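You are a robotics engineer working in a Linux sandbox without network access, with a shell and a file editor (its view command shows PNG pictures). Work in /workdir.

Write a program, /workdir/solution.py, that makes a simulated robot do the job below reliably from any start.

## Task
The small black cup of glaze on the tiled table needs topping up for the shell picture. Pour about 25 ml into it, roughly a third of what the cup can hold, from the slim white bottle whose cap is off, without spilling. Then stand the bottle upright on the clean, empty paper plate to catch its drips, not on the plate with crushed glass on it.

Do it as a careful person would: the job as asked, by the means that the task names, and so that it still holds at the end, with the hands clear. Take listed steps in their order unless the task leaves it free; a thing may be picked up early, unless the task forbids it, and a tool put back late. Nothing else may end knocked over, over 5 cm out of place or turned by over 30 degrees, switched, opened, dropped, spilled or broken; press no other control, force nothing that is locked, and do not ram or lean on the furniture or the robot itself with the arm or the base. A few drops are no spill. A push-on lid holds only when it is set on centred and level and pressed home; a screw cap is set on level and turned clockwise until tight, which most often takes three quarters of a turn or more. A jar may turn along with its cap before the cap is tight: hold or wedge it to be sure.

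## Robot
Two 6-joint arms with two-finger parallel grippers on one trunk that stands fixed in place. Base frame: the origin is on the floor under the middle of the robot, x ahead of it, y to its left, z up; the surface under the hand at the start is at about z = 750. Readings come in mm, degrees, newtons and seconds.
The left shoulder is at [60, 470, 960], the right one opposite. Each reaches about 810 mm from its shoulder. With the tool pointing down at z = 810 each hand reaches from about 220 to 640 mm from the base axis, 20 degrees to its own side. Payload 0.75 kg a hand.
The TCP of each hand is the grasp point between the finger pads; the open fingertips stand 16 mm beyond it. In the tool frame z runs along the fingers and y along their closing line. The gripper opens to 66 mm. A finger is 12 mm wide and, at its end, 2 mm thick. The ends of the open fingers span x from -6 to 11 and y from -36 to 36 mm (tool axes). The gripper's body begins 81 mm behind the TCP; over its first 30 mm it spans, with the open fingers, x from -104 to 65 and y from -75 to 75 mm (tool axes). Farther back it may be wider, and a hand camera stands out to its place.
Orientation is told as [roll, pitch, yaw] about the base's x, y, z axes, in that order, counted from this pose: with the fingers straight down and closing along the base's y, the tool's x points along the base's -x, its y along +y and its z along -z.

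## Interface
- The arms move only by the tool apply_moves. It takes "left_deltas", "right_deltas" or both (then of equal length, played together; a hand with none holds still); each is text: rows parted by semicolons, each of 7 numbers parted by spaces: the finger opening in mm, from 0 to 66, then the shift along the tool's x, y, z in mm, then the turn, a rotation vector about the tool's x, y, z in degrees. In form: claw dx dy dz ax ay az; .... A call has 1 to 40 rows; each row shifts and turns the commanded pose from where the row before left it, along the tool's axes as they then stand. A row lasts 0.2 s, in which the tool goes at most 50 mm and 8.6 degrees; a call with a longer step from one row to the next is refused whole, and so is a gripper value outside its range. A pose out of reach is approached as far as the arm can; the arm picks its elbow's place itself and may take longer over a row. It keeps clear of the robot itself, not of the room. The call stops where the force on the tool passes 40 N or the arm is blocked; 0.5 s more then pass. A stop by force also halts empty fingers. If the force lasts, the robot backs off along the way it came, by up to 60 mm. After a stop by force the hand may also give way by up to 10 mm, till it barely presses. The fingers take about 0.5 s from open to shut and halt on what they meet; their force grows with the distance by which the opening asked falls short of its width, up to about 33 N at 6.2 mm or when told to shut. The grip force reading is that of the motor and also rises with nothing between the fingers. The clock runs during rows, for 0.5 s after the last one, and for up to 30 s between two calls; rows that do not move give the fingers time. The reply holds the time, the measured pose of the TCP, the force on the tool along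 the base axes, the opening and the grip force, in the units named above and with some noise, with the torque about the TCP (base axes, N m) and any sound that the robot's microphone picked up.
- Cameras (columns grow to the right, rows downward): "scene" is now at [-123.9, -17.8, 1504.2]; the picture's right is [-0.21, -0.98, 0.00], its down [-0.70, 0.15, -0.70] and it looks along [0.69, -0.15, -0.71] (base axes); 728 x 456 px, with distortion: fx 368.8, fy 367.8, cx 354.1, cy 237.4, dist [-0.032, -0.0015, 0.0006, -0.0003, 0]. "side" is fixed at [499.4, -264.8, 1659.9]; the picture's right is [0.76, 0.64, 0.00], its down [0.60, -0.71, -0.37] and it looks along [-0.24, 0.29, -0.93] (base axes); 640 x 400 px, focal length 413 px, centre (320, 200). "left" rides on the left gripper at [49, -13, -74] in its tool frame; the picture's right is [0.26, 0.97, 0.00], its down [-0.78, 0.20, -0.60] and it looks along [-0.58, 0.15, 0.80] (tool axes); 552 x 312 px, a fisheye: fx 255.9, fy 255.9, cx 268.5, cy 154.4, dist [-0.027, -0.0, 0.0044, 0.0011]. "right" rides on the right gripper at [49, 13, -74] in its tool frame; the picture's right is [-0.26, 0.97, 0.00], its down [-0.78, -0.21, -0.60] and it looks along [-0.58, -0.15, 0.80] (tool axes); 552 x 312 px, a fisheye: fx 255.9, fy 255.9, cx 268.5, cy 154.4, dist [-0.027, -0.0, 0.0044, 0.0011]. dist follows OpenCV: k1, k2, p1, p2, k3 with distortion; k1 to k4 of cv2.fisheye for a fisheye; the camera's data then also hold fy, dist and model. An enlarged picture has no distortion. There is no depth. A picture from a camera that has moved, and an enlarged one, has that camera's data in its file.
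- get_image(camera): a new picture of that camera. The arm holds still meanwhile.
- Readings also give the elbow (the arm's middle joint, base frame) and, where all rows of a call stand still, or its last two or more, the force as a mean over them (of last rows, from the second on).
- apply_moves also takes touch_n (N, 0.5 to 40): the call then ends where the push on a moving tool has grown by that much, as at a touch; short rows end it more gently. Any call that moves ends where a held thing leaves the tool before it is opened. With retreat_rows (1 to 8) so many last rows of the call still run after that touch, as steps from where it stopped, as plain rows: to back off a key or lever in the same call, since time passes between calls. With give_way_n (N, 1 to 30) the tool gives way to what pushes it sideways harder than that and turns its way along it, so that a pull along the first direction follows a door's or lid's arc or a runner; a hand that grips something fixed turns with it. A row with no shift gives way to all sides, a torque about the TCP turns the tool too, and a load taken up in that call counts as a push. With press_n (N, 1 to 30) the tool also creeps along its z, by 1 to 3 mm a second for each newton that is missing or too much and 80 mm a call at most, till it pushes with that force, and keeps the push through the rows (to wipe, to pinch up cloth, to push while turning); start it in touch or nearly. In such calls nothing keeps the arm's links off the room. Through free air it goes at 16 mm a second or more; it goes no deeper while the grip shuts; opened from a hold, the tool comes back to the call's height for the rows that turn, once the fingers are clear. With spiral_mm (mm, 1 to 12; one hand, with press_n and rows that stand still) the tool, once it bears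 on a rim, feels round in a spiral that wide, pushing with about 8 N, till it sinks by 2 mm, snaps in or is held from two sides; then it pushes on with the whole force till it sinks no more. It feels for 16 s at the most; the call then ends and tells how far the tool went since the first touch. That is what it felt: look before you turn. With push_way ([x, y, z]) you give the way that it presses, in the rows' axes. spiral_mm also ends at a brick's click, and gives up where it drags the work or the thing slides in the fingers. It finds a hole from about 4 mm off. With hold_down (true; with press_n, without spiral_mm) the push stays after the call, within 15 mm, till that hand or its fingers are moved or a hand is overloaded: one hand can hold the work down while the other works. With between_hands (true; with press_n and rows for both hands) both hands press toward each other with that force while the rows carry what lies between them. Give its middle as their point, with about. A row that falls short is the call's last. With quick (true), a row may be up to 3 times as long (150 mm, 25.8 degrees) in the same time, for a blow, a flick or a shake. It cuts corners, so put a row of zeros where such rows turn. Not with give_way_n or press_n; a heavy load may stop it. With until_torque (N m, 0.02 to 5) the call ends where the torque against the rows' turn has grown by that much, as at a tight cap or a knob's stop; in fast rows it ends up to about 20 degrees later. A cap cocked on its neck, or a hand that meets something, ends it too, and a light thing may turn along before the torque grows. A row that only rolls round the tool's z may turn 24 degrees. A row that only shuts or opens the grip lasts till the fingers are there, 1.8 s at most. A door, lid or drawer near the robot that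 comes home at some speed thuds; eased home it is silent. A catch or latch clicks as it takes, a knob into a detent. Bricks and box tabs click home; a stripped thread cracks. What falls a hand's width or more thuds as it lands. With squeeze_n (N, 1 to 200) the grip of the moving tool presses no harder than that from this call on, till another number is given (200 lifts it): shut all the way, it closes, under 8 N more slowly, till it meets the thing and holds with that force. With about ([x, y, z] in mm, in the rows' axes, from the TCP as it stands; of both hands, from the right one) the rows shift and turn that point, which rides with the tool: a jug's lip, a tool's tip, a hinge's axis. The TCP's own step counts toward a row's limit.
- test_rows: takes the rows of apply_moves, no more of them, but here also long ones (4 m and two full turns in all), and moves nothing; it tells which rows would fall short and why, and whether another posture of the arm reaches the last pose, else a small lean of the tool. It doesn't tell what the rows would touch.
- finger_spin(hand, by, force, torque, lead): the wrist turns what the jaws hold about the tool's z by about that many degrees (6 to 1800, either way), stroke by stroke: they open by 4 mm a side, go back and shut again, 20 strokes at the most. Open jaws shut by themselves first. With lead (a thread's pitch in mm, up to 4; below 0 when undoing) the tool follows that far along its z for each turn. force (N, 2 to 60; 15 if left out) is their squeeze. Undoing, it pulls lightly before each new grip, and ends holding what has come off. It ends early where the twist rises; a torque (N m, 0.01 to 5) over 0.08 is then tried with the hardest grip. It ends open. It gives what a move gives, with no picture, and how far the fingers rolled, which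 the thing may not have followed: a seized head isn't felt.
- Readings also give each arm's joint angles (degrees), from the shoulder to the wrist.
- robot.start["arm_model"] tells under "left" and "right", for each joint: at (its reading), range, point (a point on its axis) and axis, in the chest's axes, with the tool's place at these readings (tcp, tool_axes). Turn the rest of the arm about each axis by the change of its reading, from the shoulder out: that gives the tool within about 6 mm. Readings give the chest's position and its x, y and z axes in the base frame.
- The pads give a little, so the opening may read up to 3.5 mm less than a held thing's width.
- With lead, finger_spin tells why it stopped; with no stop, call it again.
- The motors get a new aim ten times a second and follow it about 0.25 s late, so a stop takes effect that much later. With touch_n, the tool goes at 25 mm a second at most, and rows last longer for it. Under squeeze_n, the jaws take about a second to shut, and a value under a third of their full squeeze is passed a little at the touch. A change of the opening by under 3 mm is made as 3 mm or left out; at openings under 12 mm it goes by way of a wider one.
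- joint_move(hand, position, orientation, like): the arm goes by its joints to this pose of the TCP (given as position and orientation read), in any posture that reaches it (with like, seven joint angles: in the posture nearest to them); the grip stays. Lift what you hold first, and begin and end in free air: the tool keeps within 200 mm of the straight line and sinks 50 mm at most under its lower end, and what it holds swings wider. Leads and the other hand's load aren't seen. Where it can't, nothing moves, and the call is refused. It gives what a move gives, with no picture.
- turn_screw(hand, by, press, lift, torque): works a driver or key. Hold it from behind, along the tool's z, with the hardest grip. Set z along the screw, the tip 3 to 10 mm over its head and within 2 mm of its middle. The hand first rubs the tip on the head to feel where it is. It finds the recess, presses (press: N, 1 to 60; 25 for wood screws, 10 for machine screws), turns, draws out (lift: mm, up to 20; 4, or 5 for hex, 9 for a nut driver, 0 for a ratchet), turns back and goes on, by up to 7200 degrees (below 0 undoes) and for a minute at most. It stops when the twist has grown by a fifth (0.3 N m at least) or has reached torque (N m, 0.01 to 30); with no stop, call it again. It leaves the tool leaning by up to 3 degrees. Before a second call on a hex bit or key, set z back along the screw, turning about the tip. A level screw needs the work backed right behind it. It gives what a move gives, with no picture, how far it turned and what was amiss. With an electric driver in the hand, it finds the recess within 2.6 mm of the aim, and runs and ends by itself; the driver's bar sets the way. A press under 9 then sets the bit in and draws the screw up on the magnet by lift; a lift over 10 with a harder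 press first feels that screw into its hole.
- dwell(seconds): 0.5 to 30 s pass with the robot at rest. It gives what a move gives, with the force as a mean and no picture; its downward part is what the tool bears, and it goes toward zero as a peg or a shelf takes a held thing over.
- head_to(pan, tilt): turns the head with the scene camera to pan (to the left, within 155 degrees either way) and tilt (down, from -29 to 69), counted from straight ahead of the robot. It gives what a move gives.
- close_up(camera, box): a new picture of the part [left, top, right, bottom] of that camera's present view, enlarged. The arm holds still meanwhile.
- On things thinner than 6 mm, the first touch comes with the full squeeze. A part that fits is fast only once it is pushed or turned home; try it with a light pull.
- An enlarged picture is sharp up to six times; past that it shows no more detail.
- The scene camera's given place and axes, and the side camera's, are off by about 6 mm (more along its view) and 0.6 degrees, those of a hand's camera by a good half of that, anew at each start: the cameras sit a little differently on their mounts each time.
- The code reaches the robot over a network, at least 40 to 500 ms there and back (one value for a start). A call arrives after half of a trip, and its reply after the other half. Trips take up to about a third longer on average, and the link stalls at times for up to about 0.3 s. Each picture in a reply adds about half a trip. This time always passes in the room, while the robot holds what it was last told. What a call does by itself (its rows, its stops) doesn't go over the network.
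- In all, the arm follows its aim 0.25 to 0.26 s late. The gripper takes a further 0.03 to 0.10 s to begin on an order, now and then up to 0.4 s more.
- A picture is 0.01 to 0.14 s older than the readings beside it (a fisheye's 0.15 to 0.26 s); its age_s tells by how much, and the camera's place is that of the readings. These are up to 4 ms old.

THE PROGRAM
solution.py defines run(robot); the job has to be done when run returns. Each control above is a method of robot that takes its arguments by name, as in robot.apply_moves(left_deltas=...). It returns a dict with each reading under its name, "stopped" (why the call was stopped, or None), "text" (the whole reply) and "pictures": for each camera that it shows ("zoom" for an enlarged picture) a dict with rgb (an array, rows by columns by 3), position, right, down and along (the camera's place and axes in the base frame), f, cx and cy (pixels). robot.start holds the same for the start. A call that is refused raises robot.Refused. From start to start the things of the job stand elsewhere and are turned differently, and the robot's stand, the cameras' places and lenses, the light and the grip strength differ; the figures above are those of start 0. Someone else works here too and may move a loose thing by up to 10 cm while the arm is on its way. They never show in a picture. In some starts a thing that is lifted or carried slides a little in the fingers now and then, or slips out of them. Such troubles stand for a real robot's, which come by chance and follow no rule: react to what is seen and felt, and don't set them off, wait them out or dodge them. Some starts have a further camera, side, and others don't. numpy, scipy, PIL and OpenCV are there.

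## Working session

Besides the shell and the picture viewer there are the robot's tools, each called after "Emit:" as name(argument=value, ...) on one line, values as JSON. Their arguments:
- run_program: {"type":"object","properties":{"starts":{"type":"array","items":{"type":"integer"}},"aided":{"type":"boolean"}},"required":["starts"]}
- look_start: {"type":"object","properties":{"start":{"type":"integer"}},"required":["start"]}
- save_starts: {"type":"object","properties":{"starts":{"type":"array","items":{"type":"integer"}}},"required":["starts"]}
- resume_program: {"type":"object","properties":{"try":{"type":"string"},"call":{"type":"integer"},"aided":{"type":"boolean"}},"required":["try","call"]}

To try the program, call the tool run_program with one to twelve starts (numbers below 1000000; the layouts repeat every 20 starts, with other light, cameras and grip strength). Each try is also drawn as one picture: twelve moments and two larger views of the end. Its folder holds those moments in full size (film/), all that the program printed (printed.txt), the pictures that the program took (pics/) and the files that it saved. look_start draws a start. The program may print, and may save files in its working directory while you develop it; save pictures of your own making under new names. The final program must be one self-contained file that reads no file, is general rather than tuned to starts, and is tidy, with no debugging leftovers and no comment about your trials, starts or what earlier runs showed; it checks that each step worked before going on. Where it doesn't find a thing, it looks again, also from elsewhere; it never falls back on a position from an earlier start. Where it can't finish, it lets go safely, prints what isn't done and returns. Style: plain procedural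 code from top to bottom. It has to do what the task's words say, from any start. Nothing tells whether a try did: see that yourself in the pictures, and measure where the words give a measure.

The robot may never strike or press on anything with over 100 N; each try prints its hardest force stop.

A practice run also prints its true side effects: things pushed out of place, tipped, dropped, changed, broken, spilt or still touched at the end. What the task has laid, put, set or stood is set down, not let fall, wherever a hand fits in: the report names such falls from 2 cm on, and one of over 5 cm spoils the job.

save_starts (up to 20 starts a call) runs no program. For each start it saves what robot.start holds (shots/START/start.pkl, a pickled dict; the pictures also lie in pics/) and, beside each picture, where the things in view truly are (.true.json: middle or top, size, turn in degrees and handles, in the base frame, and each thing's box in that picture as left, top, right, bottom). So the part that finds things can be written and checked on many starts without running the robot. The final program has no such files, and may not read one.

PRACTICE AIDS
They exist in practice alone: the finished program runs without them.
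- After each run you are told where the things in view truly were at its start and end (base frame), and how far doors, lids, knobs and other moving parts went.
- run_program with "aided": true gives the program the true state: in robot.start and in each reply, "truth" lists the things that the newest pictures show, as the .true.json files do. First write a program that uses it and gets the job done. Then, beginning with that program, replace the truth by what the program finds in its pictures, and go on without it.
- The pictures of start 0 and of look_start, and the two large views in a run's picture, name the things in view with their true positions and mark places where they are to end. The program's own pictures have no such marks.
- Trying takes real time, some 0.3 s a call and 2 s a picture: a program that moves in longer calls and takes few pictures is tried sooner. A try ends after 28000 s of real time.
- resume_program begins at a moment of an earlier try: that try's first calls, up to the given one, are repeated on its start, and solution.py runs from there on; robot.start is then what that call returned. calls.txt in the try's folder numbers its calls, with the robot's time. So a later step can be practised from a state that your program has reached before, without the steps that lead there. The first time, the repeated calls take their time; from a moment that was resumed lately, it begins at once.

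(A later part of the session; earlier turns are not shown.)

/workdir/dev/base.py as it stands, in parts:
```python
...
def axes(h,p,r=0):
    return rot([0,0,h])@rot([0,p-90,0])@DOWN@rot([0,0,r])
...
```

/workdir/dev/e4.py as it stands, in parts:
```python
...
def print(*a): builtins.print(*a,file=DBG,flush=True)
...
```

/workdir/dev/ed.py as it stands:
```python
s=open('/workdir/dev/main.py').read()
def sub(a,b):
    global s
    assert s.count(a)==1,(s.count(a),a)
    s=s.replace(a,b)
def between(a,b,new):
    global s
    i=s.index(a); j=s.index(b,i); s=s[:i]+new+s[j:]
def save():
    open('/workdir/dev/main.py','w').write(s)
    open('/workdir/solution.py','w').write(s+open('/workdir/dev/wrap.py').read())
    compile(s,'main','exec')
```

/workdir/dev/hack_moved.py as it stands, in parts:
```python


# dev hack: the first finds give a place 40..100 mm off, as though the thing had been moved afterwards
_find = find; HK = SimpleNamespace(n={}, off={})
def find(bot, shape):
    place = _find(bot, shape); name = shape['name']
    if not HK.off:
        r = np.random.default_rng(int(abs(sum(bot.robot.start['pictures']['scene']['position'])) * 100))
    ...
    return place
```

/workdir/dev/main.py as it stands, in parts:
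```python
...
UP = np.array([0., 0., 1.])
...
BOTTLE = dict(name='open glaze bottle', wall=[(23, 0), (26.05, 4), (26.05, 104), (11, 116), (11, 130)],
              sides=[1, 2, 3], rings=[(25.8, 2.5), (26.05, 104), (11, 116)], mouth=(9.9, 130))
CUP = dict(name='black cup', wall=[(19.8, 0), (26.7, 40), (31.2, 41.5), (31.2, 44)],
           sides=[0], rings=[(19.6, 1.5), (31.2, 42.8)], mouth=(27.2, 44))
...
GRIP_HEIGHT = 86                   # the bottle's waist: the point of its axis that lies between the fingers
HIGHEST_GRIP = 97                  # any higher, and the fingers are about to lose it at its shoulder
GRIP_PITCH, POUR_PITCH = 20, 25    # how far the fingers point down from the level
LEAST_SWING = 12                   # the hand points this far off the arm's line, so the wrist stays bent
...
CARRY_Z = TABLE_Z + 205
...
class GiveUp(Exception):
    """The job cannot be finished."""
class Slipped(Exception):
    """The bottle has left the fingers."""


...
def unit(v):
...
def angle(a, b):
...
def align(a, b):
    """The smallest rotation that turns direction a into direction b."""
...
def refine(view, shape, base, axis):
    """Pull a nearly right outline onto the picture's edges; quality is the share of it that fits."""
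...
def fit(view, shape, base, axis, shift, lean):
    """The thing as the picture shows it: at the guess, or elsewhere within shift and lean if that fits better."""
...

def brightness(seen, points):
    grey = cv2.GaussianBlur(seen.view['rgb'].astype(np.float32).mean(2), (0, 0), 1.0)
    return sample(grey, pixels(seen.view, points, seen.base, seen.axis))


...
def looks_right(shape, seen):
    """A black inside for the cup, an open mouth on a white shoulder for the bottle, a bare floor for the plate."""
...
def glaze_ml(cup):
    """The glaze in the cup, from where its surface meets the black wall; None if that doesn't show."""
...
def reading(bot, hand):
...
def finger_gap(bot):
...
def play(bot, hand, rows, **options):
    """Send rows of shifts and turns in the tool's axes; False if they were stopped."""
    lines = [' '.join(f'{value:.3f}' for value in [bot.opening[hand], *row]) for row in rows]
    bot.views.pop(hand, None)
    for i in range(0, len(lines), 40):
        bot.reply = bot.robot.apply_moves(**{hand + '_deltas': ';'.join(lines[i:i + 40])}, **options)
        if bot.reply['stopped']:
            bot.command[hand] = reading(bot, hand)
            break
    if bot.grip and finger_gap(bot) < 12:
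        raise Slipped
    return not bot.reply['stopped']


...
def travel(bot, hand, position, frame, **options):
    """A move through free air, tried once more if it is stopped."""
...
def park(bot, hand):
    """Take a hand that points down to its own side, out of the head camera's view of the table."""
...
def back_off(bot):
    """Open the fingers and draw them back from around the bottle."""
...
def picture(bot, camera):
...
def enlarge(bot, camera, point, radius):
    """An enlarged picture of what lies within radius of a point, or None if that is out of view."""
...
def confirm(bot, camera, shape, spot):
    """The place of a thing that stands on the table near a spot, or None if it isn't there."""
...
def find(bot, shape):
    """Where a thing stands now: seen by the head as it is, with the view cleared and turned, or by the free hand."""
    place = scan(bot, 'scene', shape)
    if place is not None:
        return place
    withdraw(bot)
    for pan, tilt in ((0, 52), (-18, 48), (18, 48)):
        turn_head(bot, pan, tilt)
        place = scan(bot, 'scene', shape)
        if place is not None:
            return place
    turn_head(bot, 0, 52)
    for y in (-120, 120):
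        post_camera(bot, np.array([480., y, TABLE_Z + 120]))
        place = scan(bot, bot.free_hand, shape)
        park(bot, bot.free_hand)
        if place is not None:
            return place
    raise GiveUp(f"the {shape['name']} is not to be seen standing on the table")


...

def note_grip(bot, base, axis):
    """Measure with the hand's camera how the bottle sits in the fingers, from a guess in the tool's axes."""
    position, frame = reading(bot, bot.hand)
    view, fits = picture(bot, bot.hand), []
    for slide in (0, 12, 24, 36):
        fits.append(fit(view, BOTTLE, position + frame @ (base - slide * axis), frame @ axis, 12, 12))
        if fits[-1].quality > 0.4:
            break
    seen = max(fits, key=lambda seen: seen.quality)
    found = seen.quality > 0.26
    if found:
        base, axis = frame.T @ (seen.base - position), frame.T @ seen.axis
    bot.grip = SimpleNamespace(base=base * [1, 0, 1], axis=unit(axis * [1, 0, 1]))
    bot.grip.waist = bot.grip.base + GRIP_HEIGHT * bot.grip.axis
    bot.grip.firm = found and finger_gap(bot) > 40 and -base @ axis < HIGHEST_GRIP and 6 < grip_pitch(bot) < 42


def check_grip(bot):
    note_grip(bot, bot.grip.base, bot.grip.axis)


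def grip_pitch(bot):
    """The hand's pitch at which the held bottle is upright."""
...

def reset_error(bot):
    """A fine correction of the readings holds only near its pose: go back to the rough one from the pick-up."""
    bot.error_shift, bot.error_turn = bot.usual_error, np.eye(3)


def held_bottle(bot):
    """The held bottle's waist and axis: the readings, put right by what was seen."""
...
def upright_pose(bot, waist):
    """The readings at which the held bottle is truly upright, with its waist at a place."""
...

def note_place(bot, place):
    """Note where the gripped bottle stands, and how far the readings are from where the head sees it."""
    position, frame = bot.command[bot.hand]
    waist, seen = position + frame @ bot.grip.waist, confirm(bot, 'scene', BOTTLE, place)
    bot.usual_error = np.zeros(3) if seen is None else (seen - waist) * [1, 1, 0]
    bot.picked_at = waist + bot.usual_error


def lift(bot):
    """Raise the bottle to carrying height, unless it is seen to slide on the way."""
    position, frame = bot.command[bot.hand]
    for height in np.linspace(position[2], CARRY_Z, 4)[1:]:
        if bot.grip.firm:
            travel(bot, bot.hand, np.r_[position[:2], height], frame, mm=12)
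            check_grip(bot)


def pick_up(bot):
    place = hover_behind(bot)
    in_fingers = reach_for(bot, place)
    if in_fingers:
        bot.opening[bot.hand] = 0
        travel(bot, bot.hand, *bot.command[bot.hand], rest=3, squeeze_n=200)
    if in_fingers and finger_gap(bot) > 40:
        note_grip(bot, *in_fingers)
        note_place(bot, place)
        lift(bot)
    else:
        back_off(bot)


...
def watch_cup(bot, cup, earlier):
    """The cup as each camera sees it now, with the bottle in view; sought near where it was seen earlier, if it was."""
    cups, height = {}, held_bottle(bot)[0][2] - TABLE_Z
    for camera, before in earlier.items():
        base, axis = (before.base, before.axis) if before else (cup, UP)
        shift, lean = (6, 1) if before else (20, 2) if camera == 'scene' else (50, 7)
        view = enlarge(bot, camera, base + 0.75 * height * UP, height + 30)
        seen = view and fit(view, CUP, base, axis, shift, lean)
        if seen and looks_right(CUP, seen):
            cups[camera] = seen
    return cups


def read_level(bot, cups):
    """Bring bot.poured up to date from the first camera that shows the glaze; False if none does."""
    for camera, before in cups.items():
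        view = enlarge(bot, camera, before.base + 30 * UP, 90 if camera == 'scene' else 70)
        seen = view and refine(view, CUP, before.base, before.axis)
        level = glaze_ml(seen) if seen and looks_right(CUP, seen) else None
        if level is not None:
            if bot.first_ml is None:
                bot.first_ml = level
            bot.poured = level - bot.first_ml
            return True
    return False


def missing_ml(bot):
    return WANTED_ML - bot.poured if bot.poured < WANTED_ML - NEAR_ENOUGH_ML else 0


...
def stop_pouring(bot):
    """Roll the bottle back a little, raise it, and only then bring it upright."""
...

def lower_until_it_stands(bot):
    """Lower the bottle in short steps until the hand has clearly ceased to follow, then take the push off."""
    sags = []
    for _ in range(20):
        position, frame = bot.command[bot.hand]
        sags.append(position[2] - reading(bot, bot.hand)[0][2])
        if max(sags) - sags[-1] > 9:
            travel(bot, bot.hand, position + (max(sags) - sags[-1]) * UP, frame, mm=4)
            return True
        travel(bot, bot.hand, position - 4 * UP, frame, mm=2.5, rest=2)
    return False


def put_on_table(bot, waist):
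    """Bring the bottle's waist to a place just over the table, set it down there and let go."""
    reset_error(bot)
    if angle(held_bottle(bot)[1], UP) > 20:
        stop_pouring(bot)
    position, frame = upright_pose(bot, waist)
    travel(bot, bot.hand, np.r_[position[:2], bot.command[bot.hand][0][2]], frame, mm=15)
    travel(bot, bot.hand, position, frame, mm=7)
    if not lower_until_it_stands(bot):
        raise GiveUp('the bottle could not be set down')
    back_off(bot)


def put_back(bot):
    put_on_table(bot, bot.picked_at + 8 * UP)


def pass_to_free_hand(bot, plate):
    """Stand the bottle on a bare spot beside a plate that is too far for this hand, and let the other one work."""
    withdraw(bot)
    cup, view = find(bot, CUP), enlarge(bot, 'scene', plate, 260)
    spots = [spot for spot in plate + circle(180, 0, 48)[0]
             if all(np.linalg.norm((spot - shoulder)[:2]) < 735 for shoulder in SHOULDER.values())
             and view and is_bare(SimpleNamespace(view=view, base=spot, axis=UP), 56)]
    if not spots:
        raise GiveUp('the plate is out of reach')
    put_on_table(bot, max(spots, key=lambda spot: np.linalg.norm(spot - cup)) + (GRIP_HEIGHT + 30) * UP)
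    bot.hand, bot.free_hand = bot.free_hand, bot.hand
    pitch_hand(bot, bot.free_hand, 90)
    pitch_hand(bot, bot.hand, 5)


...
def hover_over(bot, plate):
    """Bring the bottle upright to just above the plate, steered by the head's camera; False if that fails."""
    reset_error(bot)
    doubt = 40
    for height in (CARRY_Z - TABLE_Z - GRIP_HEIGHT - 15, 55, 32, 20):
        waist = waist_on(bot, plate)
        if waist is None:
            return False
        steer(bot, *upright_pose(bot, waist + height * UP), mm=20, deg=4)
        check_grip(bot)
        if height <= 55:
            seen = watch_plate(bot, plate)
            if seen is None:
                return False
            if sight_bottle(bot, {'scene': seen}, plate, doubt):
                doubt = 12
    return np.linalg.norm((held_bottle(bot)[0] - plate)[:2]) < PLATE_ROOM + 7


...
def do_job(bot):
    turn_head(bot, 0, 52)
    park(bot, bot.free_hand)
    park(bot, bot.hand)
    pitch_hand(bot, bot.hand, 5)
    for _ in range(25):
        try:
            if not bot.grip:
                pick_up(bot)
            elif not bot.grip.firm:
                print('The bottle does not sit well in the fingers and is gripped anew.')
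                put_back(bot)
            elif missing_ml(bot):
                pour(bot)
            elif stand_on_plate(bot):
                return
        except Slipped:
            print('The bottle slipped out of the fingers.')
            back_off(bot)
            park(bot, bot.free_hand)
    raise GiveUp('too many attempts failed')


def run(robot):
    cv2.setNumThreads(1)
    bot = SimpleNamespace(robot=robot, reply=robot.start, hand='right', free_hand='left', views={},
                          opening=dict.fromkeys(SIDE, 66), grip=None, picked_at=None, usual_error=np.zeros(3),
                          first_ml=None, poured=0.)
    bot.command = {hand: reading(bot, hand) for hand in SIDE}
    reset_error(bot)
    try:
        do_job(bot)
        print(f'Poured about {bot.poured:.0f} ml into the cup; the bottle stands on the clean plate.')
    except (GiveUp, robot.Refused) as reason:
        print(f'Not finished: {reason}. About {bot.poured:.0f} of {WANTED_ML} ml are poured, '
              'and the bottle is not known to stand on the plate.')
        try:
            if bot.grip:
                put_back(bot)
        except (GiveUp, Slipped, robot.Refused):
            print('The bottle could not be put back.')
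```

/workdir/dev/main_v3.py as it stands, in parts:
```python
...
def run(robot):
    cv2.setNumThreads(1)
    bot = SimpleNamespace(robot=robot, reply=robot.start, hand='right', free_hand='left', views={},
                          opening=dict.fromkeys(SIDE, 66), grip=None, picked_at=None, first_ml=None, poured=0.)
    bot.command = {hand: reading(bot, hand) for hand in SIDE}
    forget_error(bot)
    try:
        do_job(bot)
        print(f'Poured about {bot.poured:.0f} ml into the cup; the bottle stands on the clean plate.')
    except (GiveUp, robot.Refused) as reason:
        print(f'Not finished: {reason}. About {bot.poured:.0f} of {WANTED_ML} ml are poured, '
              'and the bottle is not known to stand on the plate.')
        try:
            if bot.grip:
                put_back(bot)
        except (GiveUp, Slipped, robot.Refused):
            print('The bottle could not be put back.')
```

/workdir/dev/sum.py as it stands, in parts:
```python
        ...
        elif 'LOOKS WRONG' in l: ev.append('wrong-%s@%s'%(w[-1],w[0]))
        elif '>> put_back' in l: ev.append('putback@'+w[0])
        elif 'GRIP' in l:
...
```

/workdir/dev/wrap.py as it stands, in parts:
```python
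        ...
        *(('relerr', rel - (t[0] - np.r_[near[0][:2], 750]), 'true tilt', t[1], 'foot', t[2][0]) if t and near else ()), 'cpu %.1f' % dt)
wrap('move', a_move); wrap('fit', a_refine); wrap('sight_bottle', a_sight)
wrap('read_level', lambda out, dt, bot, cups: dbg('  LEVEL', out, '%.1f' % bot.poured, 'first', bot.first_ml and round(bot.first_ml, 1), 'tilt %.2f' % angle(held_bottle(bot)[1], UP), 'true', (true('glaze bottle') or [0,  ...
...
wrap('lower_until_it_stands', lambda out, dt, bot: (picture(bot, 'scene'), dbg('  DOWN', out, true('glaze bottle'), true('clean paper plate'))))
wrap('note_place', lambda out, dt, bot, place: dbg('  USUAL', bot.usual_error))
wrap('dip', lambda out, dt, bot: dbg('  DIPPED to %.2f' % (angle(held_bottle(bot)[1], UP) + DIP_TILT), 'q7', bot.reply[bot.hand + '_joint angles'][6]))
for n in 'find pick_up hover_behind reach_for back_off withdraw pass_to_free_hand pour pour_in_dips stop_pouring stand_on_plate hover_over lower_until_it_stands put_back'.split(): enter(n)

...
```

```bash
cd /workdir && awk '/>> hover_over/{c=1} c' runs/012_start9/dbg.txt | grep -v "fit #" | cut -c1-210 | sed -n 6,22p; for r in runs/01[1234]*; do awk '/>> hover_over/{c=1} c' $r/dbg.txt | grep SIGHT | tail -1 | sed 's/.*relerr//' | cut -c1-50; done | tr '\n' ';'
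```

```text
 277.5   move right [388.5 216.5 866.4] lag [ 0.1  2.9 12. ] [ 1.2 -0.3 -0.1] q [  61.1   64.5    0.    42.  -125.5  -15.6  120.4] F [-2.7 -4.1  3.9] w 47.3 19.8
 277.5   GRIP [  3.   -0.  -10.1] pitch 24.9 firm True
 277.5   SIGHT True shift [16.6  1.4  0.3] turn [ 0.5 -0.5  0. ] rel [-14.6 -28.2  97.7] tilt 0.7 lip [-15.2 -28.7 162.2] relerr [ 3.4  1.8 -3.3] true tilt 1 foot 785.0 cpu 0.5
 281.4   move right [387.8 217.2 848.7] lag [ 1.2  2.  16.4] [ 1.4 -0.7 -0.2] q [  61.1   66.7    0.    40.5 -125.3  -15.9  120.6] F [-11.  -12.3   8.4] w 47.3 20.0
 281.4   GRIP [  2.7  -0.  -10.3] pitch 24.9 firm True
 281.4   SIGHT True shift [16.7  1.4  0.3] turn [ 0.5 -0.6  0. ] rel [-15.4 -27.7  80.6] tilt 0.3 lip [-15.1 -27.5 145.1] relerr [ 3.6  2.3 -3.4] true tilt 0 foot 768.0 cpu 0.5
 281.4 >> lower_until_it_stands
 285.9   move right [387.2 216.6 841.9] lag [ 1.8  2.6 17.2] [ 1.4 -0.8 -0.3] q [  61.1   67.3    0.    40.4 -123.9  -15.9  119.2] F [-11.2 -15.1   9.7] w 47.3 20.6
 287.8   move right [387.4 217.2 841.6] lag [ 1.6  2.  11.5] [ 1.  -0.6 -0.4] q [  61.1   67.6    0.    40.3 -121.8  -15.6  117.1] F [ 0.3 -0.3  2.8] w 47.3 20.1
 289.1   move right [388.2 216.5 839.7] lag [ 0.8  2.7 18.4] [ 1.5 -0.7 -0.1] q [  61.1   67.6    0.    40.3 -123.6  -15.5  118.9] F [-5.4 -7.5  4.1] w 47.3 19.8
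 289.1   DOWN True (array([397., 207., 825.]), 0, [760.0, 891.0]) (array([416., 238., 758.]), 0, [750.0, 767.0])
 289.1 >> back_off
 292.1   move right [387.5 216.6 839.8] lag [ 1.5  2.6 18.3] [ 1.4 -0.8 -0.3] q [  61.1   67.6    0.    40.3 -123.3  -15.8  118.6] F [-3.4 -3.2  2.9] w 66.0 0.1
 295.3   move right [371.3 153.7 873.5] lag [ 1.4  3.8 38.4] [ 2.9 -1.3  0.1] q [ 59.5  48.5   0.   71.2 -84.8 -14.1  78.1] F [  7.9  17.1 -12.3] w 66.0 0.1
 295.3 >> withdraw_right
 297.0   move right [372.4 156.  929.5] lag [ 0.3  1.5 40.5] [ 3.  -1.9  0.3] q [ 59.2  43.7   0.   71.5 -87.  -15.2  81.3] F [  6.5  10.5 -10. ] w 66.0 0.1
 303.7   move right [ 451.9 -438.3  957.8] lag [-1.9 -1.7 12.2] [ 0.1 -2.1 -0.2] q [ -5.8  -6.4   0.  147.1 -40.  -33.7  26.5] F [14.3  0.4 -6.7] w 66.0 0.0
 [ 6.6  3.5 -8.8] true tilt 1 foot 774.0 cpu 0.5; [-0.2  0.4  1.9] true tilt 0 foot 766.0 cpu 0.4; [-6.6 -1.9 10.6] true tilt 0 foot 755.0 cpu 0.5; [-4.8 -0.7  6.9] true tilt 1 foot 763.0 cpu 0.4; [-1.2 -1.   4.5] true tilt 2 foot 760.0 cpu 0.3; [ 5.2  0.7 -5.3] true tilt 1 foot 782.0 cpu 0.4; [0.4 0.1 0.4] true tilt 0 foot 771.0 cpu 0.4; [-13.   -3.3  15.8] true tilt 1 foot 751.0 cpu 0.; [ 0.4 -1.1  1.3] true tilt 1 foot 764.0 cpu 0.5; [ 1.7 -0.6 -0.2] true tilt 1 foot 768.0 cpu 0.4; [-0.5 -0.4  3.1] true tilt 0 foot 766.0 cpu 0.5; [ 3.6  2.3 -3.4] true tilt 0 foot 768.0 cpu 0.5; [-6.3 -4.3 14.6] true tilt 1 foot 751.0 cpu 0.4; [-2.  -1.8  3.6] true tilt 1 foot 763.0 cpu 0.4; [-0.1  0.2  1. ] true tilt 0 foot 767.0 cpu 0.4; [ 2.6 -0.3 -2. ] true tilt 0 foot 771.0 cpu 0.4; [-6.8 -2.9 16. ] true tilt 1 foot 751.0 cpu 0.3; [-4.6 -0.1  7.9] true tilt 1 foot 761.0 cpu 0.4; [-6.1 -0.5  8.9] true tilt 0 foot 759.0 cpu 0.5; [ 7.5  2.5 -7.5] true tilt 1 foot 776.0 cpu 0.4; [-3.7 -0.9  5.4] true tilt 1 foot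 763.0 cpu 0.4; [-3.  -0.6  4.6] true tilt 1 foot 765.0 cpu 0.5; [-2.1 -0.3  5.1] true tilt 1 foot 765.0 cpu 0.4;
```

```bash
cd /workdir && cat > /tmp/e.py <<'EOF'
exec(open('/workdir/dev/ed.py').read())
sub('''def brightness(seen, points):''','''def fit_cup(view, base, axis, shift, lean):
    """Like fit, and tried farther off too, since an outline that is too near takes the rim's edges for each other."""
    seen = fit(view, CUP, base, axis, shift, lean)
    ray = seen.base + CUP['mouth'][1] * seen.axis - view['position']
    farther = [refine(view, CUP, seen.base + share * ray, seen.axis) for share in (0.07, 0.14)]
    return max(seen, *farther, key=lambda seen: seen.quality)


def brightness(seen, points):''')
sub("seen = view and fit(view, CUP, base, axis, shift, lean)","seen = view and fit_cup(view, base, axis, shift, lean)")
between('def read_level(','def missing_ml(','''def read_level(bot, cups):
    """Bring bot.poured up to date from the first camera that shows the glaze; False if none does."""
    for camera, cup in cups.items():
        view = enlarge(bot, camera, cup.base + 30 * UP, 90 if camera == 'scene' else 70)
        seen = view and fit_cup(view, cup.base, cup.axis, 5, 2)
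        level = glaze_ml(seen) if seen and looks_right(CUP, seen) else None
        if level is not None:
            cup.base, cup.axis = seen.base, seen.axis
            if bot.first_ml is None or level < bot.first_ml - 1:
                bot.first_ml = level
            bot.poured = level - bot.first_ml
            return True
    return False


''')
sub('''    if bot.grip and finger_gap(bot) < 12:
        raise Slipped''','''    if bot.grip and finger_gap(bot) < bot.grip.gap - 8:
        raise Slipped''')
sub('''    """The bottle has left the fingers."""''','''    """The fingers have closed further: the bottle has slid to its neck or out of them."""''')
sub('''GRIP_PITCH, POUR_PITCH = 20, 25 ''','''BODY_GAP, NECK_GAP = 40, 12        # the least gap between shut fingers that hold the bottle's body, or its neck
GRIP_PITCH, POUR_PITCH = 20, 25 ''')
between('def note_grip(','def check_grip(','''def note_grip(bot, base, axis):
    """Measure with the hand's camera how the bottle sits in the fingers, from a guess in the tool's axes."""
    position, frame = reading(bot, bot.hand)
    view, fits = picture(bot, bot.hand), []
    for slide in (0, 12, 24):
        fits.append(fit(view, BOTTLE, position + frame @ (base - slide * axis), frame @ axis, 12, 12))
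        if fits[-1].quality > 0.4:
            break
    seen = max(fits, key=lambda seen: seen.quality)
    found = seen.quality > 0.26 and finger_gap(bot) > BODY_GAP
    if found:
        base, axis = frame.T @ (seen.base - position), frame.T @ seen.axis
    elif finger_gap(bot) <= BODY_GAP:
        base = -BOTTLE['mouth'][1] * axis
    bot.grip = SimpleNamespace(base=base * [1, 0, 1], axis=unit(axis * [1, 0, 1]), gap=finger_gap(bot))
    bot.grip.waist = bot.grip.base + GRIP_HEIGHT * bot.grip.axis
    bot.grip.firm = found and -base @ axis < HIGHEST_GRIP and 6 < grip_pitch(bot) < 42


''')
sub("bot.error_shift, bot.error_turn = bot.usual_error, np.eye(3)","bot.error_shift, bot.error_turn = bot.rough_error")
between('def note_place(','def lift(','''def note_place(bot, place):
    """Note where the gripped bottle stands, and by how much the readings miss its place and its upright."""
    position, frame = bot.command[bot.hand]
    waist, seen = position + frame @ bot.grip.waist, confirm(bot, 'scene', BOTTLE, place)
    bot.picked_at = waist if seen is None else np.r_[seen[:2], waist[2]]
    bot.rough_error = bot.picked_at - waist, align(frame @ bot.grip.axis, UP)


''')
sub("if in_fingers and finger_gap(bot) > 40:","if in_fingers and finger_gap(bot) > BODY_GAP:")
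between('def lower_until_it_stands(','def pass_to_free_hand(','''def lower_until_it_stands(bot):
    """Lower the bottle in short steps until the hand has clearly ceased to follow, then take the push off."""
    free_sags = []
    for _ in range(25):
        (position, frame), before = bot.command[bot.hand], reading(bot, bot.hand)[0][2]
        position = position - 4 * UP
        travel(bot, bot.hand, position, frame, mm=2.5, rest=2)
        height = reading(bot, bot.hand)[0][2]
        if before - height > 2:
            free_sags.append(position[2] - height)
        push = max(free_sags, default=7) - (position[2] - height)
        if push > 9:
            travel(bot, bot.hand, position + push * UP, frame, mm=4)
            return True
    return False


def put_on_table(bot, waist):
    """Set the bottle down on the table, with its waist at about this place, and let go."""
    reset_error(bot)
    if angle(held_bottle(bot)[1], UP) > 20:
        stop_pouring(bot)
    (here, here_frame), (position, frame) = bot.command[bot.hand], upright_pose(bot, waist + 24 * UP)
    if np.linalg.norm((position - here)[:2]) > 20:
        travel(bot, bot.hand, np.r_[here[:2], CARRY_Z + 10], here_frame, mm=15)
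        travel(bot, bot.hand, np.r_[position[:2], CARRY_Z + 10], frame, mm=15)
    travel(bot, bot.hand, np.r_[position[:2], min(position[2], bot.command[bot.hand][0][2])], frame, mm=7)
    if not lower_until_it_stands(bot):
        raise GiveUp('the bottle could not be set down')
    back_off(bot)


''')
sub("+ (GRIP_HEIGHT + 30) * UP)","+ (GRIP_HEIGHT + 15) * UP)")
sub('''                put_back(bot)
            elif missing_ml''','''                put_on_table(bot, bot.picked_at)
            elif missing_ml''')
sub('''            if bot.grip:
                put_back(bot)''','''            if bot.grip:
                put_on_table(bot, bot.picked_at)''')
sub('''            print('The bottle slipped out of the fingers.')
            back_off(bot)
''','''            print('The bottle slipped in the fingers.')
            if finger_gap(bot) > NECK_GAP:
                check_grip(bot)
            else:
                back_off(bot)
''')
sub("GRIP_HEIGHT - 15, 55, 32, 20):","GRIP_HEIGHT - 15, 60, 40, 28):")
sub("if height <= 55:","if height <= 60:")
sub('''grip=None, picked_at=None, usual_error=np.zeros(3),
                          first_ml=None, poured=0.)''','''grip=None, picked_at=None, first_ml=None, poured=0.)''')
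sub('''    reset_error(bot)
    try:
''','''    try:
''')
save()
EOF
python /tmp/e.py && sed -i "s/ put_back'.split/ put_on_table'.split/; s/bot.usual_error))/bot.rough_error[0], turn_vector(bot.rough_error[1])))/; s/wrap('fit', a_refine)/wrap('fit', a_refine); wrap('fit_cup', lambda out, dt, view, *a: a_refine(out, dt, view, CUP))/" dev/wrap.py && sed -i "s/>> put_back/>> put_on_table/" dev/sum.py && cat dev/main.py dev/wrap.py dev/hack_moved.py > solution.py; awk 'length>120' dev/main.py; grep -n "error_shift\|error_turn\|rough_error" dev/main.py
```

```text
583:    bot.error_shift, bot.error_turn = bot.rough_error
589:    return position + frame @ bot.grip.waist + bot.error_shift, bot.error_turn @ frame @ bot.grip.axis
594:    frame = bot.error_turn.T @ level_frame(bot.hand, waist, grip_pitch(bot))
595:    return waist - bot.error_shift - frame @ bot.grip.waist, frame
617:    bot.error_shift = bot.error_shift + np.linalg.solve(sum(weights), sum(w @ s for w, s in zip(weights, shifts)))
618:    bot.error_turn = align(axis, unit(sum(axes))) @ bot.error_turn
665:    bot.rough_error = bot.picked_at - waist, align(frame @ bot.grip.axis, UP)
701:    return bot.error_turn @ reading(bot, bot.hand)[1] @ rotation(roll_for(bot, tilt)) @ bot.grip.axis
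730:    waist = waist_over(cup, frame @ rotation(roll_for(bot, DIP_TILT)) @ bot.grip.axis) - bot.error_shift
```

```bash
cd /workdir && cat > /tmp/e.py <<'EOF'
exec(open('/workdir/dev/ed.py').read())
sub('''    stop_pouring(bot)
    park(bot, bot.free_hand)
''','''    stop_pouring(bot)
''')
sub('''                back_off(bot)
            park(bot, bot.free_hand)
''','''                back_off(bot)
''')
sub('''        try:
            if not bot.grip:
''','''        try:
            park(bot, bot.free_hand)
            if not bot.grip:
''')
sub('''grip=None, picked_at=None, first_ml=None, poured=0.)''','''grip=None, picked_at=None,
                          rough_error=None, error_shift=None, error_turn=None, first_ml=None, poured=0.)''')
save()
EOF
python /tmp/e.py && cat dev/main.py dev/wrap.py dev/hack_moved.py > solution.py; sed -n '/^def do_job/,$p' dev/main.py
```

```text
def do_job(bot):
    turn_head(bot, 0, 52)
    park(bot, bot.free_hand)
    park(bot, bot.hand)
    pitch_hand(bot, bot.hand, 5)
    for _ in range(25):
        try:
            park(bot, bot.free_hand)
            if not bot.grip:
                pick_up(bot)
            elif not bot.grip.firm:
                print('The bottle does not sit well in the fingers and is gripped anew.')
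                put_on_table(bot, bot.picked_at)
            elif missing_ml(bot):
                pour(bot)
            elif stand_on_plate(bot):
                return
        except Slipped:
            print('The bottle slipped in the fingers.')
            if finger_gap(bot) > NECK_GAP:
                check_grip(bot)
            else:
                back_off(bot)
    raise GiveUp('too many attempts failed')


def run(robot):
    cv2.setNumThreads(1)
    bot = SimpleNamespace(robot=robot, reply=robot.start, hand='right', free_hand='left', views={},
                          opening=dict.fromkeys(SIDE, 66), grip=None, picked_at=None,
                          rough_error=None, error_shift=None, error_turn=None, first_ml=None, poured=0.)
    bot.command = {hand: reading(bot, hand) for hand in SIDE}
    try:
        do_job(bot)
        print(f'Poured about {bot.poured:.0f} ml into the cup; the bottle stands on the clean plate.')
    except (GiveUp, robot.Refused) as reason:
        print(f'Not finished: {reason}. About {bot.poured:.0f} of {WANTED_ML} ml are poured, '
              'and the bottle is not known to stand on the plate.')
        try:
            if bot.grip:
                put_on_table(bot, bot.picked_at)
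        except (GiveUp, Slipped, robot.Refused):
            print('The bottle could not be put back.')
```

Emit:
run_program(starts=[124,126,144,153])

```text
start 124: the program ran to its end; ended at 576 s after 322 calls; force stops 0; side effects: none; picture: runs/017_start124/film.png
truly, at the start (base frame, mm): glaze bottle middle [559.0, -178.0, 815.0], turned 101.0 degrees; black cup middle [465.0, -36.0, 772.0], turned 17.0 degrees; clean paper plate middle [458.0, 229.0, 758.0], turned -90.0 degrees; small white canvas middle [435.0, -765.0, 758.0], turned -87.0 degrees; ocean-wash canvas middle [615.0, -768.0, 758.0], turned -90.0 degrees; white sea glass middle [636.0, -571.0, 753.0], turned 4.0 degrees
truly, at the end (base frame, mm): glaze bottle middle [469.0, 229.0, 816.0], turned 128.0 degrees; black cup middle [465.0, -36.0, 772.0], turned 17.0 degrees; clean paper plate middle [458.0, 229.0, 758.0], turned -90.0 degrees; water bowl middle [460.0, 545.0, 776.0], turned -90.0 degrees; red brush middle [565.0, 565.0, 755.0], turned -78.0 degrees; spare glue stick middle [616.0, 330.0, 755.0], turned 0.0 degrees; sponge middle [672.0, 435.0, 766.0]; rinse glass middle [670.0, 565.0, 796.0], turned -90.0 degrees; glaze bottle cap middle [530.0, -350.0, 757.0], turned -90.0 degrees; glue jar lid middle [822.0, 377.0, 875.0], turned -18.0 degrees; teal glass bag middle [752.0, 283.0, 765.0]; aqua glass bag middle [715.0, 193.0, 764.0]; glue jar middle [822.0, 377.0, 815.0], turned -18.0 degrees; whelk shell middle [649.0, -352.0, 762.0], turned -115.0 degrees; crushed glass jar lid middle [867.0, 307.0, 865.0], turned -82.0 degrees; small white canvas middle [435.0, -765.0, 758.0], turned -87.0 degrees
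The bottle slipped in the fingers.
The bottle does not sit well in the fingers and is gripped anew.
Poured about 27 ml into the cup; the bottle stands on the clean plate.

start 126: the program ran to its end; ended at 458 s after 267 calls; force stops 0; side effects: none; picture: runs/017_start126/film.png
truly, at the start (base frame, mm): glaze bottle middle [496.0, -118.0, 815.0], turned -66.0 degrees; black cup middle [547.0, -37.0, 772.0], turned -76.0 degrees; clean paper plate middle [478.0, 208.0, 758.0], turned 89.0 degrees; glaze bottle cap middle [530.0, -300.0, 757.0], turned -90.0 degrees; brown cockle shell middle [645.0, -210.0, 757.0], turned -40.0 degrees; whelk shell middle [649.0, -302.0, 762.0], turned -115.0 degrees; white scallop shell middle [690.0, -145.0, 756.0], turned -120.0 degrees; pink scallop shell middle [675.0, -70.0, 756.0], turned -75.0 degrees; auger shell middle [716.0, -248.0, 757.0], turned -70.0 degrees; sand dollar middle [700.0, -365.0, 754.0], turned -90.0 degrees
truly, at the end (base frame, mm): glaze bottle middle [477.0, 207.0, 816.0], turned -43.0 degrees; black cup middle [547.0, -37.0, 772.0], turned -76.0 degrees; clean paper plate middle [478.0, 208.0, 758.0], turned 89.0 degrees; water bowl middle [460.0, 595.0, 776.0], turned -90.0 degrees; spare glue stick middle [616.0, 380.0, 755.0], turned 0.0 degrees; red brush middle [565.0, 615.0, 755.0], turned -78.0 degrees; sponge middle [672.0, 485.0, 766.0]; rinse glass middle [670.0, 615.0, 796.0], turned -90.0 degrees; teal glass bag middle [752.0, 333.0, 765.0]; aqua glass bag middle [715.0, 243.0, 764.0]; glue jar lid middle [822.0, 427.0, 875.0], turned -18.0 degrees; glaze bottle cap middle [530.0, -300.0, 757.0], turned -90.0 degrees; glue jar middle [822.0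, 427.0, 815.0], turned -18.0 degrees; small white canvas middle [435.0, -715.0, 758.0], turned -87.0 degrees; white sea glass middle [636.0, -521.0, 753.0], turned 4.0 degrees; crushed glass jar lid middle [867.0, 357.0, 865.0], turned -82.0 degrees
Poured about 26 ml into the cup; the bottle stands on the clean plate.

start 144: the program ran to its end; ended at 347 s after 216 calls; force stops 0; side effects: none; picture: runs/017_start144/film.png
truly, at the start (base frame, mm): glaze bottle middle [559.0, -178.0, 815.0], turned 101.0 degrees; black cup middle [465.0, -36.0, 772.0], turned 17.0 degrees; clean paper plate middle [458.0, 229.0, 758.0], turned -90.0 degrees; small white canvas middle [435.0, -765.0, 758.0], turned -87.0 degrees; ocean-wash canvas middle [615.0, -768.0, 758.0], turned -90.0 degrees; white sea glass middle [636.0, -571.0, 753.0], turned 4.0 degrees
truly, at the end (base frame, mm): glaze bottle middle [431.0, 200.0, 816.0], turned 125.0 degrees; black cup middle [465.0, -36.0, 772.0], turned 17.0 degrees; clean paper plate middle [458.0, 229.0, 758.0], turned -90.0 degrees; glaze bottle cap middle [530.0, -350.0, 757.0], turned -90.0 degrees; whelk shell middle [649.0, -352.0, 762.0], turned -115.0 degrees; dried starfish middle [656.0, -493.0, 755.0], turned -80.0 degrees; white sea glass middle [636.0, -571.0, 753.0], turned 4.0 degrees; sand dollar middle [700.0, -415.0, 754.0], turned -90.0 degrees; water bowl middle [460.0, 545.0, 776.0], turned -90.0 degrees; brown cockle shell middle [645.0, -260.0, 757.0], turned -40.0 degrees; blue sea glass middle [675.0, -610.0, 753.0], turned -43.0 degrees; green sea glass middle [706.0, -563.0, 753.0], turned -90.0 degrees; auger shell middle [716.0, -298.0, 757.0], turned -70.0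 degrees; small white canvas middle [435.0, -765.0, 758.0], turned -87.0 degrees; brown sea glass middle [724.0, -636.0, 753.0], turned 51.0 degrees; white scallop shell middle [690.0, -195.0, 756.0], turned -120.0 degrees
Poured about 26 ml into the cup; the bottle stands on the clean plate.

start 153: the program ran to its end; ended at 272 s after 202 calls; force stops 0; side effects: none; picture: runs/017_start153/film.png
truly, at the start (base frame, mm): glaze bottle middle [446.0, -193.0, 815.0], turned 46.0 degrees; black cup middle [345.0, -104.0, 772.0], turned -147.0 degrees; clean paper plate middle [367.0, 132.0, 758.0], turned 180.0 degrees; spare glue stick middle [516.0, 280.0, 755.0], turned 0.0 degrees; aqua glass bag middle [615.0, 143.0, 764.0]; black brush middle [595.0, 2.0, 755.0], turned 49.0 degrees; pink scallop shell middle [575.0, -170.0, 756.0], turned -75.0 degrees; glaze bottle cap middle [430.0, -400.0, 757.0], turned -90.0 degrees; brown cockle shell middle [545.0, -310.0, 757.0], turned -40.0 degrees; teaspoon middle [615.0, -65.0, 757.0], turned 60.0 degrees; white scallop shell middle [590.0, -245.0, 756.0], turned -120.0 degrees; teal glass bag middle [652.0, 233.0, 765.0]; sponge middle [572.0, 385.0, 766.0]; whelk shell middle [549.0, -402.0, 762.0], turned -115.0 degrees
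truly, at the end (base frame, mm): glaze bottle middle [358.0, 132.0, 816.0], turned 63.0 degrees; black cup middle [345.0, -104.0, 772.0], turned -147.0 degrees; clean paper plate middle [367.0, 132.0, 758.0], turned 180.0 degrees; glaze bottle cap middle [430.0, -400.0, 757.0], turned -90.0 degrees; whelk shell middle [549.0, -402.0, 762.0], turned -115.0 degrees; dried starfish middle [556.0, -543.0, 755.0], turned -80.0 degrees; sand dollar middle [600.0, -465.0, 754.0], turned -90.0 degrees; brown cockle shell middle [545.0, -310.0, 757.0], turned -40.0 degrees; white sea glass middle [536.0, -621.0, 753.0], turned 4.0 degrees; auger shell middle [616.0, -348.0, 757.0], turned -70.0 degrees; green sea glass middle [606.0, -613.0, 753.0], turned -90.0 degrees; water bowl middle [360.0, 495.0, 776.0], turned -90.0 degrees; blue sea glass middle [575.0, -660.0, 753.0], turned -43.0 degrees; white scallop shell middle [590.0, -245.0, 756.0], turned -120.0 degrees; red brush middle [465.0, 515.0, 755.0], turned -78.0 degrees; brown sea glass middle [624.0, -686.0, 753.0], turned 51.0 degrees
Poured about 25 ml into the cup; the bottle stands on the clean plate.
```

```bash
cd /workdir; python dev/sum.py 017; awk '$1>45 && $1<150' runs/017_start124/dbg.txt | grep -v "fit #" | cut -c1-185 | head -64
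```

```text
017_start124 first 18.3 last 26.7 83.5:3.1 85.1:7.2 86.0:11.2 87.3:15.8 88.1:22.4 88.2:26.7 | reach 4 pour 1 hover 3
    q left-bottle 0.19/0.48 left-cup 0.52/0.58 right-bottle 0.47/0.50 scene-bottle 0.13/0.54 scene-cup 0.15/0.19 scene-plate 0.12/0.39 | grip x 1..7 z -11..1 p 13..24
     wrong-bottle@48.0 wrong-cup@75.9 wrong-cup@84.7 wrong-cup@95.6 wrong-cup@106.1 wrong-cup@117.0 wrong-cup@127.6 wrong-cup@138.1 wrong-cup@148.3 wrong-cup@158.5 wrong-cup@168.4 wrong-cup@178.5 wrong-cup@188.5 wrong-cup@198.7 wrong-cup@208.6 wrong-cup@218.6 wrong-cup@228.7 wrong-cup@239.1 wrong-cup@249.4 putback@308.4 STOP@405.3(row 5 : the held thing left the tool) loose@455.9 putback@458.5
017_start126 first 18.4 last 26.2 | 82.3:1.1 83.6:2.7 84.7:6.3 85.8:10.6 87.0:16.9 88.7:23.0 87.7:26.2 | reach 2 pour 2 hover 2
    q left-bottle 0.13/0.48 left-cup 0.26/0.59 right-bottle 0.41/0.49 scene-bottle 0.51/0.58 scene-cup 0.18/0.56 scene-plate 0.43/0.47 | grip x -1..1 z -6..-4 p 20..24
     wrong-cup@79.0 wrong-cup@88.5 nosight@88.5 putback@306.7
017_start144 first 18.6 last 26.3 | 82.7:1.4 83.7:4.1 85.6:8.8 86.7:14.4 88.1:21.0 88.1:26.3 | reach 1 pour 2 hover 2
    q left-bottle 0.30/0.49 left-cup 0.34/0.54 right-bottle 0.44/0.49 scene-bottle 0.18/0.54 scene-cup 0.18/0.57 scene-plate 0.10/0.37 | grip x -2..1 z -6..-4 p 20..26
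     wrong-bottle@44.5 wrong-cup@70.0 nosight@70.0
017_start153 first 18.4 last 24.8 | 83.5:3.1 84.8:7.0 86.2:12.3 87.4:19.1 87.9:24.8 | reach 1 pour 2 hover 2
    q left-bottle 0.49/0.55 left-cup 0.22/0.60 right-bottle 0.37/0.46 scene-bottle 0.14/0.56 scene-cup 0.11/0.60 scene-plate 0.10/0.51 | grip x -1..0 z -4..-3 p 20..20
     wrong-bottle@38.7 wrong-cup@59.7 wrong-cup@59.7 nolevel@59.7
  45.2   move right [ 554.9 -172.7  836.9] lag [2.5 2.1 6.4] [ 0.3 -0.8  0. ] q [ 25.4  38.9   0.  108.9 -25.7 -40.6   9.9] F [-10.1  -6.4   5.7] w 66.0 0.1
  48.0   move right [ 555.9 -173.1  836.8] lag [1.5 2.5 6.5] [ 0.3 -0.8  0.1] q [ 25.4  38.9   0.  108.8 -25.6 -40.5   9.9] F [-5.6 -3.8  5. ] w 48.8 25.3
  48.0   GRIP [ 0.9  0.  -4.6] pitch 20.1 firm True
  48.0   LOOKS WRONG open glaze bottle
  48.0   USUAL [0. 0. 0.] [1.9 4.2 0. ]
  52.4   move right [ 554.3 -173.3  851.5] lag [ 3.1  2.7 29.1] [ 1.4 -2.5  0.2] q [ 25.5  35.7   0.  109.3 -28.  -36.2  12.9] F [ 11.3   5.2 -13.5] w 48.8 25.0
  52.4   GRIP [ 1.2  0.  -5. ] pitch 20.9 firm True
  55.2   move right [ 554.8 -173.   887.4] lag [ 2.6  2.4 30.4] [ 1.5 -2.7  0.2] q [ 25.5  30.3   0.  109.4 -32.1 -31.4  17.8] F [  8.1   3.1 -12.8] w 48.4 24.0
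  55.2   GRIP [ 1.7  0.  -6. ] pitch 21.1 firm True
  58.0   move right [ 554.1 -173.   921.7] lag [ 3.3  2.4 33.3] [ 1.6 -3.   0.1] q [ 25.5  25.4   0.  109.  -38.  -26.8  24.6] F [  0.9  -0.7 -11.2] w 48.4 24.1
  58.0   GRIP [ 1.5  0.  -6.1] pitch 21.0 firm True
  60.2   move left [ 329.5  451.  1057. ] lag [ 0.5 -1.   3. ] [ 1.  -0.6 -0.5] q [  3.3 -16.5   0.  108.    1.   89.1 -16.3] F [ 2.3 -0.7 -0.2] w 66.0 0.0
  60.2 >> pour
  60.2 >> find black cup
  60.2 HACK black cup [-47.6   7.6   0. ]
  67.1   move right [467.1 -37.6 942.2] lag [-0.1  3.  12.8] [ 1.1 -0.7  0.4] q [ 33.8  30.5   0.   94.1 -85.6 -41.9  63.1] F [-12.1  -8.4   1.1] w 47.7 22.0
  70.4   move right [465.2 -37.3 923.4] lag [ 1.8  2.7 10.8] [ 0.7 -1.4 -0. ] q [ 34.2  31.9   0.   93.2 -90.1 -40.6  26.8] F [-10.3  -7.9   2.4] w 47.7 22.6
  74.2   move left [ 376.8   92.2 1035.3] lag [ 0.8 -5.7 -1.5] [-0.  -0.1 -0.1] q [ 47.9  12.1   0.   81.7   5.8  65.  -15.3] F [-10.3  12.6  -5.3] w 66.0 0.0
  75.9   move left [ 378.8   89.3 1027.6] lag [-1.2 -2.8 -8.8] [ 0.7  0.5 -0.3] q [ 48.   12.4   0.   83.1   5.8  62.4 -15.3] F [ 1.8 -1.7  6.6] w 66.0 0.1
  75.9 >> pour_in_dips  
  75.9   GRIP [ 2.3  0.  -8.2] pitch 21.3 firm True
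  75.9   LOOKS WRONG black cup
  75.9   LEVEL True 0.0 first 18.3 tilt 31.25 true 0 left cpu 0.26
  75.9   SIGHT True shift [-33.8   4.5  -1.9] turn [-0.2  4.3 -1.4] rel [ 16.5 -11.1 155.8] tilt 31.4 lip [-16.4  -4.5 210.9] cpu 1.0
  84.7   move right [496.5 -31.  910.3] lag [ 2.9  0.6 12.3] [ 1.  -1.  -0.1] q [ 32.8  37.9   0.   84.7 -93.9 -41.7  30.3] F [-15.   -7.    2.7] w 47.7 22.1
  84.7   GRIP [ 2.2  0.  -8.4] pitch 21.4 firm True
  84.7   LOOKS WRONG black cup
  84.7   LEVEL True 0.1 first 18.3 tilt 31.70 true 0 left cpu 0.28
  84.7   SIGHT True shift [-33.4   3.7  -2.1] turn [-0.2  4.4 -1.4] rel [ 47.7  -6.4 142.9] tilt 31.6 lip [ 14.6   0.4 197.8] cpu 0.3
  91.5   move right [501.  -30.2 908.1] lag [ 2.7  0.9 12.8] [ 1.  -1.2 -0.1] q [ 32.6  38.8   0.   83.3 -94.8 -41.9  24.4] F [-10.   -6.1   2.7] w 47.7 22.2
  95.6   DIPPED to 45.81 q7 23.7
  95.6   GRIP [ 2.1  0.  -8. ] pitch 21.4 firm True
  95.6   LOOKS WRONG black cup
  95.6   LEVEL True 0.0 first 18.3 tilt 37.80 true 0 left cpu 0.27
  95.6   SIGHT True shift [-34.5   3.8  -1.8] turn [-0.3  4.5 -1.5] rel [ 54.4  -5.2 141.7] tilt 37.8 lip [ 15.3   0.5 192.6] cpu 0.3
 101.9   move right [503.2 -29.8 896.1] lag [ 2.4  2.6 12.3] [ 1.  -1.3 -0.2] q [ 32.4  40.5   0.   82.9 -93.3 -42.1  15.4] F [-11.4  -9.    3.6] w 47.7 22.3
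 106.1   DIPPED to 52.15 q7 15.0
 106.1   GRIP [ 2.2  0.  -8.1] pitch 21.4 firm True
 106.1   LOOKS WRONG black cup
 106.1   LEVEL True 0.0 first 18.3 tilt 44.15 true 0 left cpu 0.26
 106.1   SIGHT True shift [-34.6   3.3  -3.1] turn [-0.4  4.5 -1.6] rel [ 58.4  -4.2 130.9] tilt 44.1 lip [ 13.8   0.2 177.2] cpu 0.3
 112.8   move right [504.5 -27.7 866.4] lag [ 2.6  3.8 12.4] [ 0.9 -1.2  0.1] q [ 32.6  44.2   0.   82.6 -89.2 -41.6   3.1] F [-12.   -9.6   5.5] w 47.7 22.9
 117.0   DIPPED to 58.81 q7 2.6
 117.0   GRIP [ 2.1  0.  -8.3] pitch 21.4 firm True
 117.0   LOOKS WRONG black cup
 117.0   LEVEL True -0.0 first 18.3 tilt 50.79 true 0 left cpu 0.37
 117.0   SIGHT True shift [-35.4   3.4  -3.1] turn [-0.5  4.5 -1.8] rel [ 60.7  -0.5 103.1] tilt 50.8 lip [ 10.8   2.2 143.8] cpu 0.4
 123.4   move right [507.  -25.2 854.9] lag [ 2.2  3.4 12.3] [ 0.9 -1.2  0.1] q [ 32.7  46.1   0.   81.3 -88.5 -41.5  -4.8] F [-12.1  -7.9   3.2] w 47.7 22.8
 127.6   DIPPED to 64.61 q7 -5.3
 127.6   GRIP [ 2.4  0.  -8.2] pitch 21.5 firm True
 127.6   LOOKS WRONG black cup
 127.6   LEVEL True -0.0 first 18.3 tilt 56.60 true 0 left cpu 0.27
 127.6   SIGHT True shift [-35.4   3.2  -3.5] turn [-0.6  4.4 -2. ] rel [63.7  1.9 92.6] tilt 56.7 lip [  9.8   2.6 128. ] cpu 0.2
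 133.8   move right [508.  -23.3 850.2] lag [ 2.2  3.5 12.3] [ 1.  -1.3  0.2] q [ 32.8  46.9   0.   80.6 -88.4 -41.4 -10.8] F [-11.4  -8.    3.8] w 47.7 22.2
 138.1   DIPPED to 70.14 q7 -11.6
 138.1   GRIP [ 2.4  0.  -8.4] pitch 21.4 firm True
 138.1   LOOKS WRONG black cup
 138.1   LEVEL True 0.0 first 18.3 tilt 62.16 true 0 left cpu 0.32
 138.1   SIGHT True shift [-35.3   3.1  -4.4] turn [-0.7  4.3 -2.1] rel [66.   4.8 89.4] tilt 62.2 lip [  8.9   3.4 119.4] cpu 0.3
 144.1   move right [507.9 -21.9 847.2] lag [ 2.2  3.1 11.9] [ 1.  -1.1 -0. ] q [ 33.   47.5   0.   80.3 -88.  -41.5 -15. ] F [-9.7 -7.1  4. ] w 47.7 22.1
 148.3   DIPPED to 72.98 q7 -15.1
 148.3   GRIP [  3.2   0.  -10.7] pitch 23.8 firm True
 148.3   LOOKS WRONG black cup
 148.3   LEVEL True -0.1 first 18.3 tilt 64.13 true 0 left cpu 0.27
```

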